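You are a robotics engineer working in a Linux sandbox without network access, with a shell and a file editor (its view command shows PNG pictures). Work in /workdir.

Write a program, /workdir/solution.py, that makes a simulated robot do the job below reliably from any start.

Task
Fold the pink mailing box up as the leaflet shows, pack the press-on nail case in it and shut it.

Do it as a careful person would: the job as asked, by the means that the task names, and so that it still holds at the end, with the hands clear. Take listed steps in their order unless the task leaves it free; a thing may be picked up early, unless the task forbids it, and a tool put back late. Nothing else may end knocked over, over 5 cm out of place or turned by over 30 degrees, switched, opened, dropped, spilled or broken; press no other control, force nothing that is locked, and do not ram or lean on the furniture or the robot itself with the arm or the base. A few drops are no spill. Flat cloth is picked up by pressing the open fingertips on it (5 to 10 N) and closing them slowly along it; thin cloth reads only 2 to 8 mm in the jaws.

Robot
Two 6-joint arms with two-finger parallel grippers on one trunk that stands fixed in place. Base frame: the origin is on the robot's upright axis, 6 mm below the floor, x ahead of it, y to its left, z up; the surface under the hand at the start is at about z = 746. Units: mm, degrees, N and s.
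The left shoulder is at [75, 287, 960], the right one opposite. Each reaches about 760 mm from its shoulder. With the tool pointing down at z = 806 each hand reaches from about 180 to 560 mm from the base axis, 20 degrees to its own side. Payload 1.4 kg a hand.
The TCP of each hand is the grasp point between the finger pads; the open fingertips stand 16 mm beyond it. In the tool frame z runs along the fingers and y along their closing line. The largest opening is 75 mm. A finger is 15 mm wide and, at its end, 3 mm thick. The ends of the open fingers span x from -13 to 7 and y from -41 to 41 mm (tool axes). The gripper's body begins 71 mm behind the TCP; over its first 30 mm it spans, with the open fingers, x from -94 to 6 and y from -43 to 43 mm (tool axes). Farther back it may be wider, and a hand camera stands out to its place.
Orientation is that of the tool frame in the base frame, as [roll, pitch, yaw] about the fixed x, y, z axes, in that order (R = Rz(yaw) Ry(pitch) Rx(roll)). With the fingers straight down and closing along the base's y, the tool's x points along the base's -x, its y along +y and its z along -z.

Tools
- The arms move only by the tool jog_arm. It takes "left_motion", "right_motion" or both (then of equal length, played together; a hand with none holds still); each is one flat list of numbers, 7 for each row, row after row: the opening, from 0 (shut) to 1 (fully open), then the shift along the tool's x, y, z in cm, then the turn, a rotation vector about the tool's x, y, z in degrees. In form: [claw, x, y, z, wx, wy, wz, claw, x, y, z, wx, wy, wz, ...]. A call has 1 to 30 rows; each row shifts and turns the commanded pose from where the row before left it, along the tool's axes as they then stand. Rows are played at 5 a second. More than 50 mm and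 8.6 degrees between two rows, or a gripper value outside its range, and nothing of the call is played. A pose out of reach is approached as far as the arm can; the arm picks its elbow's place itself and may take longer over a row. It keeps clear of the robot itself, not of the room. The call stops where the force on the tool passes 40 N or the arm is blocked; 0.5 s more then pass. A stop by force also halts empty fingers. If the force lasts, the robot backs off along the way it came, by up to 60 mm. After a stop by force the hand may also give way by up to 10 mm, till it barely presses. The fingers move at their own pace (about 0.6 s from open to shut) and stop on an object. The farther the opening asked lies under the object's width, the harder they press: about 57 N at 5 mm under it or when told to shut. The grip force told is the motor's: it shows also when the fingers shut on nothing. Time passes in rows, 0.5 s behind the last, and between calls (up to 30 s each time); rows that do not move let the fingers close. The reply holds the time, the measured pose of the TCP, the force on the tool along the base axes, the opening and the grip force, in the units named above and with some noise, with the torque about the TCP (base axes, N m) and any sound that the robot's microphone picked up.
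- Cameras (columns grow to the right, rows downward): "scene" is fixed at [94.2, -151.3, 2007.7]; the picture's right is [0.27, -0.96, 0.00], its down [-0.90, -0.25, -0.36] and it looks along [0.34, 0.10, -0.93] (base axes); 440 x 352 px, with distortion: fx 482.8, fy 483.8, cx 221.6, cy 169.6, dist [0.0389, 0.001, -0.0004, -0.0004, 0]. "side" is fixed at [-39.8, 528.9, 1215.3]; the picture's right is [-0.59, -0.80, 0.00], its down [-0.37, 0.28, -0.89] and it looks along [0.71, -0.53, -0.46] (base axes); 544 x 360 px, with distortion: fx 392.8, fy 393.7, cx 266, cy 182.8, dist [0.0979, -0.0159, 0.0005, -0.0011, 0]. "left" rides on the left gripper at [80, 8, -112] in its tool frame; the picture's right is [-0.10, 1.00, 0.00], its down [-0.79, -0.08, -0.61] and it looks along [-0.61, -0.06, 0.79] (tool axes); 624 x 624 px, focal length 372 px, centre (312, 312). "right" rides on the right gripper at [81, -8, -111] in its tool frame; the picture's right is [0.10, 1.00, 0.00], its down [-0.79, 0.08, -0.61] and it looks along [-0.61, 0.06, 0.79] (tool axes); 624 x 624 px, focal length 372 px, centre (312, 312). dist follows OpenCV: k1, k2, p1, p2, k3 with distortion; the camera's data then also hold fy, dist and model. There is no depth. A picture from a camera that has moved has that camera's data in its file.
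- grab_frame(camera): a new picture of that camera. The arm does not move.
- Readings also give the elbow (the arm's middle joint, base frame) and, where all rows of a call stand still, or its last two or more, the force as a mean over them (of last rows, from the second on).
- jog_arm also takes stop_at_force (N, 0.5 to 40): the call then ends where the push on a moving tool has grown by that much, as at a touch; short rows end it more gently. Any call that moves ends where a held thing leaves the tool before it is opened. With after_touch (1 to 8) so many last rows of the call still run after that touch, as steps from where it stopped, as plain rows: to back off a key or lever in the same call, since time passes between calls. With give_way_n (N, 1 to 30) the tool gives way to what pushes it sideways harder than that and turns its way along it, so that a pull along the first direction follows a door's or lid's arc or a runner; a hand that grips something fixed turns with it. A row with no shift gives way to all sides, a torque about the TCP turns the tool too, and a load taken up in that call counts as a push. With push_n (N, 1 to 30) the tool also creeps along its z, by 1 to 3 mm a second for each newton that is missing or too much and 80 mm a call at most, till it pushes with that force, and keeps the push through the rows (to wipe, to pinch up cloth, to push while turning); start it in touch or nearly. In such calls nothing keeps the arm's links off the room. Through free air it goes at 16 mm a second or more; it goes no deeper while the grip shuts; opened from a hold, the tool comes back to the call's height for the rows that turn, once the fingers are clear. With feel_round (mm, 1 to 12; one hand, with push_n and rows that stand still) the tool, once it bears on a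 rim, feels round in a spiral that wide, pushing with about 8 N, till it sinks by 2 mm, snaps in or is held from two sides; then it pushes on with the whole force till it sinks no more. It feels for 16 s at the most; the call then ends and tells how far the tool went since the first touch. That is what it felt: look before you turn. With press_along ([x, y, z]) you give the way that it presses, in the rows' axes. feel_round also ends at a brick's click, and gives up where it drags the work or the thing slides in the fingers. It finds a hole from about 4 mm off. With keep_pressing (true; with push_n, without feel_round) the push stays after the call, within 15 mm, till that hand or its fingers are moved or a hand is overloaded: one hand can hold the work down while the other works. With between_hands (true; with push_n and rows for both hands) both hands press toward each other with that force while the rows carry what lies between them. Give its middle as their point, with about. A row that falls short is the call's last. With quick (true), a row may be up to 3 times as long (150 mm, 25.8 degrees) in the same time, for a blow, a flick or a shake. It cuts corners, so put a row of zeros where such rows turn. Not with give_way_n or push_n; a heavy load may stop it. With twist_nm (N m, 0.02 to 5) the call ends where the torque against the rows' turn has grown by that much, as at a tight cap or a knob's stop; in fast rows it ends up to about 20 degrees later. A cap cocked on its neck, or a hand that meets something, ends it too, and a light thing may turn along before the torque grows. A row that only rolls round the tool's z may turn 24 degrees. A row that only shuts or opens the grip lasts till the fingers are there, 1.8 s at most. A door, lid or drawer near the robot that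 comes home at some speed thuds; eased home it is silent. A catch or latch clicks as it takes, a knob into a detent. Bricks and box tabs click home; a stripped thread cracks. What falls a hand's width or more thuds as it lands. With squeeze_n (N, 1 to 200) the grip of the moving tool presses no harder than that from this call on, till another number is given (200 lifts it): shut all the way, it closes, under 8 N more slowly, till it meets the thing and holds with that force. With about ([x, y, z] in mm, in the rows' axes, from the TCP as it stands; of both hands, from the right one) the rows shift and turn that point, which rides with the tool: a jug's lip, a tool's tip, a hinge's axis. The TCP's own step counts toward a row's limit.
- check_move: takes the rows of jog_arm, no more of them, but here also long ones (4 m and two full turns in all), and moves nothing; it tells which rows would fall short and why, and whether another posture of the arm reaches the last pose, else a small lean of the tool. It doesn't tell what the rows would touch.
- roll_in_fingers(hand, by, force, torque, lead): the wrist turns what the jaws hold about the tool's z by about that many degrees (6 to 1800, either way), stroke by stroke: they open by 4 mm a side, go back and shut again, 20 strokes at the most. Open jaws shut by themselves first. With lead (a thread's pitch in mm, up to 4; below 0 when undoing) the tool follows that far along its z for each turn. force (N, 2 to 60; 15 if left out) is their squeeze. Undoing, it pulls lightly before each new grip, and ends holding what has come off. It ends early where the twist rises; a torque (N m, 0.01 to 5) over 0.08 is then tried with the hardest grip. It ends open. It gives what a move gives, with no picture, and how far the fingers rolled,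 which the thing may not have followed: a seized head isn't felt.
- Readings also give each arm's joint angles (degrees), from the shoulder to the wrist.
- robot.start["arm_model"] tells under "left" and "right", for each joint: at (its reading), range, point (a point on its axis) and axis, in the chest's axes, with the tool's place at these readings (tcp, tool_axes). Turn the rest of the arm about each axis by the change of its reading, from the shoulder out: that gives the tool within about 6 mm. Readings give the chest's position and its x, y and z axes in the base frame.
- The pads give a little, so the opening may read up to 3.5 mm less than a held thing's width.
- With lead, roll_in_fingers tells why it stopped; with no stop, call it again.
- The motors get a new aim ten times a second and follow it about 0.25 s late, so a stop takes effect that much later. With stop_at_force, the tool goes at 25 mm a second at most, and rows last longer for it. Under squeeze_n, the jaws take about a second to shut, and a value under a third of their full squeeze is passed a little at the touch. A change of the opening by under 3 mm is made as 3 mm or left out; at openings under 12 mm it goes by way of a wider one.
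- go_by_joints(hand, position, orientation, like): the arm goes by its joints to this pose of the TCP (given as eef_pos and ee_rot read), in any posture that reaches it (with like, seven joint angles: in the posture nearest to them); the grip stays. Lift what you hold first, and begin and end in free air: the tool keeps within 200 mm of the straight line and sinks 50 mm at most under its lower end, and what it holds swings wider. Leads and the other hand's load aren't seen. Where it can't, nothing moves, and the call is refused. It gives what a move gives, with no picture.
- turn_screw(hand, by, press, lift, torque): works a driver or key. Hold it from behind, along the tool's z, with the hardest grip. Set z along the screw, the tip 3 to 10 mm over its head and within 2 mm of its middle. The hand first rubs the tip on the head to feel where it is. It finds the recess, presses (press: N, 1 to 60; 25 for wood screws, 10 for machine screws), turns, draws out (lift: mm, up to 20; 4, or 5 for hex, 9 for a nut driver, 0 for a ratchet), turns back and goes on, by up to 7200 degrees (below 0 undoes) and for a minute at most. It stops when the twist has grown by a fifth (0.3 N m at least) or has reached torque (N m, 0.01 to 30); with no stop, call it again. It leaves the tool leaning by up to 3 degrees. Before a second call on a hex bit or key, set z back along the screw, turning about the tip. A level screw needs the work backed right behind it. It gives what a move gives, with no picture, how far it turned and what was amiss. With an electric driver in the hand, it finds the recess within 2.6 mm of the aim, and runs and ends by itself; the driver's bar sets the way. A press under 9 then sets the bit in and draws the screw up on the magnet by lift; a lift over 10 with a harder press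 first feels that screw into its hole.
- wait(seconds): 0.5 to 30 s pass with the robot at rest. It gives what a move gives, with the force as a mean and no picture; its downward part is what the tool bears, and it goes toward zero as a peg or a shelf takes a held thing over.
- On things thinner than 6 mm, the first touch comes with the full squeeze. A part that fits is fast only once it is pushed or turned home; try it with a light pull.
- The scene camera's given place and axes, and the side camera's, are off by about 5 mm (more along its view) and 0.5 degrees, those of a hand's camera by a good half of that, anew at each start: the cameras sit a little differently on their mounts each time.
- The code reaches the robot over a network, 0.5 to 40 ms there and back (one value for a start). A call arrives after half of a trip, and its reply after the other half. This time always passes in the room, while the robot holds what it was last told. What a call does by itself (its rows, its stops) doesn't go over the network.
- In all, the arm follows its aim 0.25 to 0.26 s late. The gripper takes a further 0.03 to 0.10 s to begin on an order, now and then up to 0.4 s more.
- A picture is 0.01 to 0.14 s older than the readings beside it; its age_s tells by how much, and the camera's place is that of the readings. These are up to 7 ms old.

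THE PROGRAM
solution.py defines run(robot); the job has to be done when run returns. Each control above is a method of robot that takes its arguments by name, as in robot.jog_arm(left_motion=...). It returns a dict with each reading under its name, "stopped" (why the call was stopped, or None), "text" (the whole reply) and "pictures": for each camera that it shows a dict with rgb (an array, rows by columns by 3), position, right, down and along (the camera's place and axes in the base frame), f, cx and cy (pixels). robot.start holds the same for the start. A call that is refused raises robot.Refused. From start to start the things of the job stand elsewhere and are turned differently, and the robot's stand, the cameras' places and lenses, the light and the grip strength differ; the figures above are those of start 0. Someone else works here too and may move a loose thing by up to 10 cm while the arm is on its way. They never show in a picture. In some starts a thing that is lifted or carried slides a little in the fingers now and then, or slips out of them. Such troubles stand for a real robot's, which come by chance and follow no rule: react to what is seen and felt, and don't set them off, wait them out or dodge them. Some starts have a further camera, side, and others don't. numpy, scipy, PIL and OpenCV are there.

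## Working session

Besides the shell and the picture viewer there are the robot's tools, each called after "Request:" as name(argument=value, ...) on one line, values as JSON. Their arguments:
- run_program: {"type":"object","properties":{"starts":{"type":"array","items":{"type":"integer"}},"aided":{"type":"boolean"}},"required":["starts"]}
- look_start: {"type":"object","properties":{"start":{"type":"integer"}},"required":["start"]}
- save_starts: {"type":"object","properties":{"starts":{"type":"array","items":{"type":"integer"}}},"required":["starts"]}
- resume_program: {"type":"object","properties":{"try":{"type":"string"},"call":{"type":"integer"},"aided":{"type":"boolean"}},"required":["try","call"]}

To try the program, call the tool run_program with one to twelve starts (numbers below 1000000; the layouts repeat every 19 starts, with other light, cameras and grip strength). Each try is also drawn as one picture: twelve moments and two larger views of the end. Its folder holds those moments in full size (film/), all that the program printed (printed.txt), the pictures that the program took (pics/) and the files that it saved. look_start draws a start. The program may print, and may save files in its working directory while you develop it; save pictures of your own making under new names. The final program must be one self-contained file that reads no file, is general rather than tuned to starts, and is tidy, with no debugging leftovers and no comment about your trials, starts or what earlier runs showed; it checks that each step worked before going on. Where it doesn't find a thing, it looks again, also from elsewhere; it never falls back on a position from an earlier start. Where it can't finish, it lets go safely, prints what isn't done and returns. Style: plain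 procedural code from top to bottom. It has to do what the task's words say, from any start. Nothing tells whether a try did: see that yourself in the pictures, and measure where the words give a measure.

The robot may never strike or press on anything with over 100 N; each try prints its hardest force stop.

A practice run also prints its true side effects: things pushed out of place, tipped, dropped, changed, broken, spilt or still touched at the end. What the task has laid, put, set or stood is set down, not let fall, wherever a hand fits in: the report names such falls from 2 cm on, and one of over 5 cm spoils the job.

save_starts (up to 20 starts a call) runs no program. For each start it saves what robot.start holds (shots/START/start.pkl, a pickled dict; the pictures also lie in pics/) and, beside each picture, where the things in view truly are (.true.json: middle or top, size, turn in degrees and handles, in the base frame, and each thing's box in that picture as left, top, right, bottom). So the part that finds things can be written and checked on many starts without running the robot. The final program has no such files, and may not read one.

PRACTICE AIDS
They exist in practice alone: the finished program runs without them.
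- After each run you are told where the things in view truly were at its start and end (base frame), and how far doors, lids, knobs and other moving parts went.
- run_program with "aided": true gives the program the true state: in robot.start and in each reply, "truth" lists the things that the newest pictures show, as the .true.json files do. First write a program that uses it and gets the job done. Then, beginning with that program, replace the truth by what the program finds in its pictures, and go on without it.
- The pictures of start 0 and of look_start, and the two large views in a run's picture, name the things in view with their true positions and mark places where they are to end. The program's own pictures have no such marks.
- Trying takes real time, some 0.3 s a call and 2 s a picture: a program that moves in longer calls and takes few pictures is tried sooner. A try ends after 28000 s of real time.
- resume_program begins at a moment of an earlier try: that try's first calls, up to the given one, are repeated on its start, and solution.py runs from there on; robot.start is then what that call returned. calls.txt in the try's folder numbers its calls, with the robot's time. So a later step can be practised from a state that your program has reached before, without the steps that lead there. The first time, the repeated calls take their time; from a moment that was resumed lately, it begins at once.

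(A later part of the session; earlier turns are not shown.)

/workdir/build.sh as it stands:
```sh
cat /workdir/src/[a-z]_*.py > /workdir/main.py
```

Request:
run_program(starts=[59,62,63,68,72], aided=true)

```text
start 59: the program ran to its end; ended at 1013 s after 487 calls; force stops 0; side effects: none; picture: runs/103_start59/film.png
truly, at the start (base frame, mm): pink mailing box middle [470.0, 251.0, 740.0], turned 53.0 degrees; press-on nail case middle [680.0, -36.0, 750.0], turned -99.0 degrees; pink mailing box inside top [468.0, 252.0, 742.0], turned 53.0 degrees; pink mailing box lid middle [329.0, 357.0, 740.0], turned to 0.0 degrees (shut 90.0, open 0.0); pink mailing box left lid wing middle [268.0, 280.0, 740.0], turned to 0.0 degrees (shut 90.0, open 0.0); pink mailing box lid flap middle [264.0, 405.0, 740.0], turned to 0.0 degrees (shut 90.0, open 0.0); pink mailing box back wall middle [397.0, 305.0, 740.0], turned to -0.0 degrees (shut 90.0, open 0.0); pink mailing box left back ear middle [333.0, 219.0, 740.0], turned to 0.0 degrees (shut 90.0, open 0.0); pink mailing box right lid wing middle [385.0, 437.0, 740.0], turned to 0.0 degrees (shut 90.0, open 0.0); pink mailing box right back ear middle [462.0, 391.0, 740.0], turned to 0.0 degrees (shut 90.0, open 0.0); pink mailing box left side middle [405.0, 164.0, 740.0], turned to 0.0 degrees (shut 90.0, open 0.0); pink mailing box right side middle [535.0, 338.0, 740.0], turned to 0.0 degrees (shut 90.0, open 0.0); pink mailing box front wall middle [543.0, 197.0, 740.0], turned to -0.0 degrees (shut 90.0, open 0.0); pink mailing box left front ear middle [479.0, 109.0, 740.0], turned to -0.0 degrees (shut 90.0, open 0.0); pink mailing box wall top middle [562.0, 182.0, 740.0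], turned to -0.0 degrees (shut 90.0, open 0.0); pink mailing box right front ear middle [609.0, 282.0, 740.0], turned to -0.0 degrees (shut 90.0, open 0.0)
truly, at the end (base frame, mm): pink mailing box middle [429.0, 16.0, 740.0], turned 17.0 degrees; press-on nail case middle [431.0, 22.0, 753.0], turned -161.0 degrees; pink mailing box inside top [428.0, 18.0, 742.0], turned 17.0 degrees; pink mailing box back wall middle [408.0, 84.0, 762.0], turned to 87.2 degrees (shut 90.0, open 0.0); pink mailing box left back ear middle [350.0, 61.0, 762.0], turned to 89.3 degrees (shut 90.0, open 0.0); pink mailing box left front ear middle [391.0, -64.0, 762.0], turned to 89.5 degrees (shut 90.0, open 0.0); pink mailing box right back ear middle [469.0, 98.0, 762.0], turned to 89.3 degrees (shut 90.0, open 0.0); pink mailing box wall top middle [448.0, -47.0, 783.0], turned to 91.0 degrees (shut 90.0, open 0.0); pink mailing box lid middle [427.0, 23.0, 782.0], turned to 94.4 degrees (shut 90.0, open 0.0); pink mailing box front wall middle [449.0, -50.0, 762.0], turned to 89.3 degrees (shut 90.0, open 0.0); pink mailing box left side middle [346.0, -9.0, 762.0], turned to 89.6 degrees (shut 90.0, open 0.0); pink mailing box inner wall middle [447.0, -43.0, 762.0], turned to 88.1 degrees (shut 90.0, open 0.0); pink mailing box lid flap middle [446.0, -39.0, 763.0], turned to 85.2 degrees (shut 90.0, open 0.0); pink mailing box left lid wing middle [351.0, -2.0, 766.0], turned to 96.6 degrees (shut 90.0, open 0.0); pink mailing box right lid wing middle [504.0, 45.0, 766.0], turned to 95.5 degrees (shut 90.0, open 0.0); pink mailing box right side middle [511.0, 42.0, 762.0], turned to 89.7 degrees (shut 90.0, open 0.0)
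truly, parts that move: pink mailing box lid turns from 90 (shut) to 0 (open) degrees: 0 at the start, 0 to 94.4 on the way, 94.4 at the end; pink mailing box left lid wing turns from 90 (shut) to 0 (open) degrees: 0 at the start, 0 to 172 on the way, 96.6 at the end; pink mailing box lid flap turns from 90 (shut) to 0 (open) degrees: 0 at the start, 0 to 128.5 on the way, 85.2 at the end; pink mailing box back wall turns from 90 (shut) to 0 (open) degrees: -0 at the start, -0.6 to 90.8 on the way, 87.2 at the end; pink mailing box left back ear turns from 90 (shut) to 0 (open) degrees: 0 at the start, -10.1 to 172 on the way, 89.3 at the end; pink mailing box right lid wing turns from 90 (shut) to 0 (open) degrees: 0 at the start, 0 to 172 on the way, 95.5 at the end; pink mailing box right back ear turns from 90 (shut) to 0 (open) degrees: 0 at the start, -20.8 to 172 on the way, 89.3 at the end; pink mailing box left side turns from 90 (shut) to 0 (open) degrees: 0 at the start, 0 to 138.8 on the way, 89.6 at the end
end | b 87 l 94 f 85 w 97 96 e 89 89 s 90 90 t 91 [429.  16. 738.  17.]

start 62: the program ran to its end; ended at 1038 s after 481 calls; force stops 0; side effects: none; picture: runs/103_start62/film.png
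truly, at the start (base frame, mm): pink mailing box middle [499.0, -32.0, 750.0], turned 17.0 degrees; press-on nail case middle [598.0, -318.0, 759.0], turned 46.0 degrees; pink mailing box inside top [499.0, -31.0, 751.0], turned 17.0 degrees; pink mailing box left front ear middle [423.0, -152.0, 750.0], turned to -0.0 degrees (shut 90.0, open 0.0); pink mailing box left back ear middle [370.0, 23.0, 750.0], turned to 0.0 degrees (shut 90.0, open 0.0); pink mailing box left lid wing middle [353.0, 111.0, 750.0], turned to 0.0 degrees (shut 90.0, open 0.0); pink mailing box left side middle [396.0, -64.0, 750.0], turned to 0.0 degrees (shut 90.0, open 0.0); pink mailing box lid middle [448.0, 136.0, 750.0], turned to 0.0 degrees (shut 90.0, open 0.0); pink mailing box back wall middle [473.0, 55.0, 750.0], turned to -0.0 degrees (shut 90.0, open 0.0); pink mailing box inner wall middle [540.0, -166.0, 750.0], turned to 0.0 degrees (shut 90.0, open 0.0); pink mailing box wall top middle [533.0, -143.0, 750.0], turned to -0.0 degrees (shut 90.0, open 0.0); pink mailing box front wall middle [525.0, -119.0, 750.0], turned to -0.0 degrees (shut 90.0, open 0.0); pink mailing box lid flap middle [424.0, 214.0, 750.0], turned to 0.0 degrees (shut 90.0, open 0.0); pink mailing box right lid wing middle [541.0, 168.0, 750.0], turned to 0.0 degrees (shut 90.0, open 0.0); pink mailing box right back ear middle [576.0, 85.0, 750.0], turned to 0.0 degrees (shut 90.0, open 0.0); pink mailing box right front ear middle [629.0, -90.0, 750.0], turned to -0.0 degrees (shut 90.0, open 0.0)
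truly, at the end (base frame, mm): pink mailing box middle [419.0, -25.0, 750.0], turned 15.0 degrees; press-on nail case middle [415.0, -19.0, 762.0], turned 16.0 degrees; pink mailing box inside top [418.0, -24.0, 751.0], turned 15.0 degrees; pink mailing box left front ear middle [378.0, -104.0, 771.0], turned to 89.5 degrees (shut 90.0, open 0.0); pink mailing box wall top middle [435.0, -89.0, 793.0], turned to 91.0 degrees (shut 90.0, open 0.0); pink mailing box front wall middle [436.0, -93.0, 771.0], turned to 89.3 degrees (shut 90.0, open 0.0); pink mailing box inner wall middle [434.0, -86.0, 771.0], turned to 88.1 degrees (shut 90.0, open 0.0); pink mailing box left side middle [335.0, -47.0, 771.0], turned to 89.5 degrees (shut 90.0, open 0.0); pink mailing box lid flap middle [433.0, -81.0, 771.0], turned to 84.7 degrees (shut 90.0, open 0.0); pink mailing box left lid wing middle [340.0, -41.0, 774.0], turned to 97.9 degrees (shut 90.0, open 0.0); pink mailing box back wall middle [401.0, 42.0, 771.0], turned to 87.3 degrees (shut 90.0, open 0.0); pink mailing box left back ear middle [342.0, 23.0, 771.0], turned to 89.3 degrees (shut 90.0, open 0.0); pink mailing box lid middle [417.0, -19.0, 790.0], turned to 94.8 degrees (shut 90.0, open 0.0); pink mailing box right back ear middle [462.0, 54.0, 771.0], turned to 89.3 degrees (shut 90.0, open 0.0); pink mailing box right front ear middle [493.0, -74.0, 771.0], turned to 89.5 degrees (shut 90.0, open 0.0); pink mailing box right lid wing middle [495.0, 0.0, 774.0], turned to 97.3 degrees (shut 90.0, open 0.0)
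truly, parts that move: pink mailing box left front ear turns from 90 (shut) to 0 (open) degrees: -0 at the start, -11 to 172 on the way, 89.5 at the end; pink mailing box left back ear turns from 90 (shut) to 0 (open) degrees: 0 at the start, -11 to 172 on the way, 89.3 at the end; pink mailing box left lid wing turns from 90 (shut) to 0 (open) degrees: 0 at the start, 0 to 172 on the way, 97.9 at the end; pink mailing box left side turns from 90 (shut) to 0 (open) degrees: 0 at the start, 0 to 139.2 on the way, 89.5 at the end; pink mailing box lid turns from 90 (shut) to 0 (open) degrees: 0 at the start, -0.2 to 94.9 on the way, 94.8 at the end; pink mailing box back wall turns from 90 (shut) to 0 (open) degrees: -0 at the start, -0.6 to 90.8 on the way, 87.3 at the end; pink mailing box inner wall turns from 90 (shut) to 0 (open) degrees: 0 at the start, -0.1 to 125.7 on the way, 88.1 at the end; pink mailing box wall top turns from 90 (shut) to 0 (open) degrees: -0 at the start, -0.4 to 95.1 on the way, 91 at the end
end | b 87 l 95 f 85 w 98 97 e 89 89 s 90 90 t 91 [419. -25. 748.  15.]

start 63: the program ran to its end; ended at 1104 s after 516 calls; force stops 0; side effects: none; picture: runs/103_start63/film.png
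truly, at the start (base frame, mm): pink mailing box middle [379.0, 115.0, 739.0], turned -142.0 degrees; press-on nail case middle [594.0, -145.0, 748.0], turned -158.0 degrees; pink mailing box inside top [380.0, 114.0, 740.0], turned -142.0 degrees; pink mailing box left front ear middle [406.0, 255.0, 739.0], turned to -0.0 degrees (shut 90.0, open 0.0); pink mailing box front wall middle [323.0, 187.0, 739.0], turned to -0.0 degrees (shut 90.0, open 0.0); pink mailing box wall top middle [307.0, 206.0, 739.0], turned to -0.0 degrees (shut 90.0, open 0.0); pink mailing box inner wall middle [292.0, 225.0, 739.0], turned to 0.0 degrees (shut 90.0, open 0.0); pink mailing box left side middle [464.0, 182.0, 739.0], turned to 0.0 degrees (shut 90.0, open 0.0); leaflet middle [526.0, 402.0, 870.0], turned -35.0 degrees; pink mailing box right front ear middle [237.0, 121.0, 739.0], turned to -0.0 degrees (shut 90.0, open 0.0); pink mailing box left back ear middle [520.0, 112.0, 739.0], turned to 0.0 degrees (shut 90.0, open 0.0); pink mailing box right side middle [294.0, 48.0, 739.0], turned to 0.0 degrees (shut 90.0, open 0.0); pink mailing box back wall middle [435.0, 44.0, 739.0], turned to -0.0 degrees (shut 90.0, open 0.0); pink mailing box right back ear middle [350.0, -22.0, 739.0], turned to 0.0 degrees (shut 90.0, open 0.0); pink mailing box left lid wing middle [567.0, 36.0, 739.0], turned to 0.0 degrees (shut 90.0, open 0.0); pink mailing box lid middle [488.0, -23.0, 739.0], turned to 0.0 degrees (shut 90.0, open 0.0)
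truly, at the end (base frame, mm): pink mailing box middle [422.0, -26.0, 739.0], turned 14.0 degrees; press-on nail case middle [427.0, -21.0, 751.0], turned -166.0 degrees; pink mailing box inside top [422.0, -25.0, 740.0], turned 14.0 degrees; leaflet middle [526.0, 402.0, 870.0], turned -35.0 degrees; pink mailing box left front ear middle [380.0, -104.0, 760.0], turned to 89.5 degrees (shut 90.0, open 0.0); pink mailing box wall top middle [438.0, -91.0, 782.0], turned to 89.5 degrees (shut 90.0, open 0.0); pink mailing box front wall middle [439.0, -94.0, 760.0], turned to 89.3 degrees (shut 90.0, open 0.0); pink mailing box inner wall middle [437.0, -87.0, 761.0], turned to 89.6 degrees (shut 90.0, open 0.0); pink mailing box lid flap middle [436.0, -82.0, 762.0], turned to 85.5 degrees (shut 90.0, open 0.0); pink mailing box left side middle [338.0, -47.0, 760.0], turned to 89.6 degrees (shut 90.0, open 0.0); pink mailing box left lid wing middle [344.0, -40.0, 764.0], turned to 98.3 degrees (shut 90.0, open 0.0); pink mailing box back wall middle [406.0, 42.0, 760.0], turned to 87.2 degrees (shut 90.0, open 0.0); pink mailing box left back ear middle [346.0, 23.0, 760.0], turned to 89.3 degrees (shut 90.0, open 0.0); pink mailing box lid middle [421.0, -19.0, 780.0], turned to 94.1 degrees (shut 90.0, open 0.0); pink mailing box right front ear middle [496.0, -76.0, 760.0], turned to 89.5 degrees (shut 90.0, open 0.0); pink mailing box right back ear middle [467.0, 52.0, 760.0], turned to 89.3 degrees (shut 90.0, open 0.0)
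truly, parts that move: pink mailing box left front ear turns from 90 (shut) to 0 (open) degrees: -0 at the start, -13.6 to 172 on the way, 89.5 at the end; pink mailing box front wall turns from 90 (shut) to 0 (open) degrees: -0 at the start, -0.7 to 91.6 on the way, 89.3 at the end; pink mailing box wall top turns from 90 (shut) to 0 (open) degrees: -0 at the start, -0.3 to 95 on the way, 89.5 at the end; pink mailing box inner wall turns from 90 (shut) to 0 (open) degrees: 0 at the start, -0.1 to 125 on the way, 89.6 at the end; pink mailing box left side turns from 90 (shut) to 0 (open) degrees: 0 at the start, 0 to 140.7 on the way, 89.6 at the end; pink mailing box right front ear turns from 90 (shut) to 0 (open) degrees: -0 at the start, -19.9 to 172 on the way, 89.5 at the end; pink mailing box left back ear turns from 90 (shut) to 0 (open) degrees: 0 at the start, -13.6 to 172 on the way, 89.3 at the end; pink mailing box right side turns from 90 (shut) to 0 (open) degrees: 0 at the start, 0 to 143.2 on the way, 89.7 at the end
end | b 87 l 94 f 86 w 98 98 e 89 89 s 90 90 t 90 [422. -26. 738.  14.]

start 68: the program ran to its end; ended at 1048 s after 502 calls; force stops 0; side effects: none; picture: runs/103_start68/film.png
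truly, at the start (base frame, mm): pink mailing box middle [525.0, 154.0, 745.0], turned 16.0 degrees; press-on nail case middle [633.0, -125.0, 754.0], turned -11.0 degrees; pink mailing box inside top [525.0, 155.0, 746.0], turned 16.0 degrees; pink mailing box left back ear middle [397.0, 211.0, 745.0], turned to 0.0 degrees (shut 90.0, open 0.0); pink mailing box left side middle [421.0, 124.0, 745.0], turned to 0.0 degrees (shut 90.0, open 0.0); pink mailing box left lid wing middle [382.0, 299.0, 745.0], turned to 0.0 degrees (shut 90.0, open 0.0); pink mailing box left front ear middle [447.0, 35.0, 745.0], turned to -0.0 degrees (shut 90.0, open 0.0); pink mailing box back wall middle [501.0, 241.0, 745.0], turned to -0.0 degrees (shut 90.0, open 0.0); pink mailing box lid middle [477.0, 323.0, 745.0], turned to 0.0 degrees (shut 90.0, open 0.0); pink mailing box front wall middle [550.0, 66.0, 745.0], turned to -0.0 degrees (shut 90.0, open 0.0); pink mailing box lid flap middle [455.0, 401.0, 745.0], turned to 0.0 degrees (shut 90.0, open 0.0); pink mailing box wall top middle [557.0, 42.0, 745.0], turned to -0.0 degrees (shut 90.0, open 0.0); pink mailing box inner wall middle [564.0, 19.0, 745.0], turned to 0.0 degrees (shut 90.0, open 0.0); pink mailing box right back ear middle [605.0, 270.0, 745.0], turned to 0.0 degrees (shut 90.0, open 0.0); pink mailing box right lid wing middle [571.0, 353.0, 745.0], turned to 0.0 degrees (shut 90.0, open 0.0); pink mailing box right side middle [629.0, 183.0, 745.0], turned to 0.0 degrees (shut 90.0, open 0.0)
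truly, at the end (base frame, mm): pink mailing box middle [425.0, -16.0, 745.0], turned 16.0 degrees; press-on nail case middle [427.0, -7.0, 757.0], turned 17.0 degrees; pink mailing box inside top [424.0, -15.0, 746.0], turned 16.0 degrees; pink mailing box left front ear middle [386.0, -96.0, 766.0], turned to 89.5 degrees (shut 90.0, open 0.0); pink mailing box wall top middle [443.0, -80.0, 788.0], turned to 90.5 degrees (shut 90.0, open 0.0); pink mailing box front wall middle [444.0, -83.0, 766.0], turned to 89.3 degrees (shut 90.0, open 0.0); pink mailing box left side middle [341.0, -40.0, 766.0], turned to 89.6 degrees (shut 90.0, open 0.0); pink mailing box inner wall middle [442.0, -76.0, 767.0], turned to 88.6 degrees (shut 90.0, open 0.0); pink mailing box left lid wing middle [347.0, -34.0, 769.0], turned to 97.9 degrees (shut 90.0, open 0.0); pink mailing box lid flap middle [441.0, -72.0, 766.0], turned to 84.6 degrees (shut 90.0, open 0.0); pink mailing box back wall middle [405.0, 51.0, 766.0], turned to 87.3 degrees (shut 90.0, open 0.0); pink mailing box left back ear middle [346.0, 30.0, 766.0], turned to 89.3 degrees (shut 90.0, open 0.0); pink mailing box right back ear middle [466.0, 64.0, 766.0], turned to 89.3 degrees (shut 90.0, open 0.0); pink mailing box lid middle [423.0, -9.0, 785.0], turned to 95.0 degrees (shut 90.0, open 0.0); pink mailing box right front ear middle [500.0, -63.0, 766.0], turned to 89.5 degrees (shut 90.0, open 0.0); pink mailing box right lid wing middle [500.0, 11.0, 769.0], turned to 97.0 degrees (shut 90.0, open 0.0)
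truly, parts that move: pink mailing box left back ear turns from 90 (shut) to 0 (open) degrees: 0 at the start, -2.4 to 172 on the way, 89.3 at the end; pink mailing box left side turns from 90 (shut) to 0 (open) degrees: 0 at the start, 0 to 135.3 on the way, 89.6 at the end; pink mailing box left lid wing turns from 90 (shut) to 0 (open) degrees: 0 at the start, 0 to 172 on the way, 97.9 at the end; pink mailing box left front ear turns from 90 (shut) to 0 (open) degrees: -0 at the start, -2.4 to 172 on the way, 89.5 at the end; pink mailing box back wall turns from 90 (shut) to 0 (open) degrees: -0 at the start, -0.6 to 90.8 on the way, 87.3 at the end; pink mailing box lid turns from 90 (shut) to 0 (open) degrees: 0 at the start, 0 to 95 on the way, 95 at the end; pink mailing box front wall turns from 90 (shut) to 0 (open) degrees: -0 at the start, -0.3 to 92.1 on the way, 89.3 at the end; pink mailing box lid flap turns from 90 (shut) to 0 (open) degrees: 0 at the start, 0 to 135.6 on the way, 84.6 at the end
end | b 87 l 95 f 85 w 98 97 e 89 89 s 90 90 t 90 [425. -16. 744.  16.]

start 72: the program ran to its end; ended at 1099 s after 526 calls; force stops 0; side effects: none; picture: runs/103_start72/film.png
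truly, at the start (base frame, mm): pink mailing box middle [448.0, 145.0, 751.0], turned 174.0 degrees; press-on nail case middle [606.0, -134.0, 760.0], turned 26.0 degrees; pink mailing box inside top [448.0, 144.0, 752.0], turned 174.0 degrees; pink mailing box right side middle [341.0, 156.0, 751.0], turned to 0.0 degrees (shut 90.0, open 0.0); pink mailing box right front ear middle [350.0, 248.0, 751.0], turned to -0.0 degrees (shut 90.0, open 0.0); pink mailing box right back ear middle [332.0, 66.0, 751.0], turned to 0.0 degrees (shut 90.0, open 0.0); pink mailing box front wall middle [457.0, 236.0, 751.0], turned to -0.0 degrees (shut 90.0, open 0.0); pink mailing box wall top middle [460.0, 261.0, 751.0], turned to -0.0 degrees (shut 90.0, open 0.0); pink mailing box inner wall middle [462.0, 285.0, 751.0], turned to 0.0 degrees (shut 90.0, open 0.0); pink mailing box back wall middle [439.0, 55.0, 751.0], turned to -0.0 degrees (shut 90.0, open 0.0); pink mailing box right lid wing middle [333.0, -23.0, 751.0], turned to 0.0 degrees (shut 90.0, open 0.0); pink mailing box left side middle [556.0, 135.0, 751.0], turned to 0.0 degrees (shut 90.0, open 0.0); pink mailing box left front ear middle [565.0, 227.0, 751.0], turned to -0.0 degrees (shut 90.0, open 0.0); pink mailing box lid middle [431.0, -30.0, 751.0], turned to 0.0 degrees (shut 90.0, open 0.0); pink mailing box left back ear middle [547.0, 45.0, 751.0], turned to 0.0 degrees (shut 90.0, open 0.0); pink mailing box left lid wing middle [528.0, -42.0, 751.0], turned to 0.0 degrees (shut 90.0, open 0.0)
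truly, at the end (base frame, mm): pink mailing box middle [425.0, -10.0, 751.0], turned 16.0 degrees; press-on nail case middle [427.0, -5.0, 763.0], turned 15.0 degrees; pink mailing box inside top [425.0, -8.0, 752.0], turned 16.0 degrees; pink mailing box left front ear middle [387.0, -90.0, 772.0], turned to 89.5 degrees (shut 90.0, open 0.0); pink mailing box wall top middle [444.0, -73.0, 794.0], turned to 91.0 degrees (shut 90.0, open 0.0); pink mailing box back wall middle [406.0, 58.0, 772.0], turned to 87.2 degrees (shut 90.0, open 0.0); pink mailing box front wall middle [445.0, -76.0, 772.0], turned to 89.3 degrees (shut 90.0, open 0.0); pink mailing box left back ear middle [347.0, 36.0, 772.0], turned to 89.3 degrees (shut 90.0, open 0.0); pink mailing box left side middle [342.0, -34.0, 772.0], turned to 89.5 degrees (shut 90.0, open 0.0); pink mailing box inner wall middle [443.0, -69.0, 772.0], turned to 88.0 degrees (shut 90.0, open 0.0); pink mailing box lid flap middle [442.0, -65.0, 773.0], turned to 85.2 degrees (shut 90.0, open 0.0); pink mailing box left lid wing middle [348.0, -28.0, 776.0], turned to 97.7 degrees (shut 90.0, open 0.0); pink mailing box right back ear middle [466.0, 71.0, 772.0], turned to 89.7 degrees (shut 90.0, open 0.0); pink mailing box lid middle [423.0, -3.0, 792.0], turned to 94.3 degrees (shut 90.0, open 0.0); leaflet middle [639.0, 425.0, 882.0], turned -44.0 degrees; pink mailing box right lid wing middle [503.0, 18.0, 776.0], turned to 90.1 degrees (shut 90.0, open 0.0)
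truly, parts that move: pink mailing box right side turns from 90 (shut) to 0 (open) degrees: 0 at the start, 0 to 142.6 on the way, 90 at the end; pink mailing box right front ear turns from 90 (shut) to 0 (open) degrees: -0 at the start, -18.4 to 172 on the way, 89.5 at the end; pink mailing box right back ear turns from 90 (shut) to 0 (open) degrees: 0 at the start, -18.4 to 172 on the way, 89.7 at the end; pink mailing box front wall turns from 90 (shut) to 0 (open) degrees: -0 at the start, -0.2 to 91.2 on the way, 89.3 at the end; pink mailing box wall top turns from 90 (shut) to 0 (open) degrees: -0 at the start, -0.6 to 95.1 on the way, 91 at the end; pink mailing box inner wall turns from 90 (shut) to 0 (open) degrees: 0 at the start, -0.1 to 125.1 on the way, 88 at the end; pink mailing box back wall turns from 90 (shut) to 0 (open) degrees: -0 at the start, -0.6 to 90.7 on the way, 87.2 at the end; pink mailing box right lid wing turns from 90 (shut) to 0 (open) degrees: 0 at the start, 0 to 172 on the way, 90.1 at the end
end | b 87 l 94 f 85 w 98 90 e 89 90 s 90 90 t 91 [425. -10. 750.  16.]
```

```bash
cd /workdir; cat final.sh; sh final.sh; wc final.py; grep -n '#dev' final.py | head
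```

```text
sh /workdir/build.sh; grep -v '#dev$' /workdir/main.py > /workdir/final.py
awk 'length>120{print FILENAME": "FNR": "length}' /workdir/final.py
python3 -m pyflakes /workdir/final.py 2>&1 | head
python3 - <<'P'
import re,collections
t=open('/workdir/final.py').read(); compile(t,'f','exec'); C=collections.Counter(re.findall(r'\w+',t))
print('once:',[n for n in re.findall(r'def (\w+)',t)+re.findall(r'\b[A-Z][A-Z_]+\b',t) if C[n]==1],'dev' in C,len(t.splitlines()))
P
python3.13: No module named pyflakes
once: ['run', 'INTER_LINEAR', 'BORDER_REPLICATE', 'BORDER_CONSTANT'] False 1661
 1661 10628 73319 final.py
```

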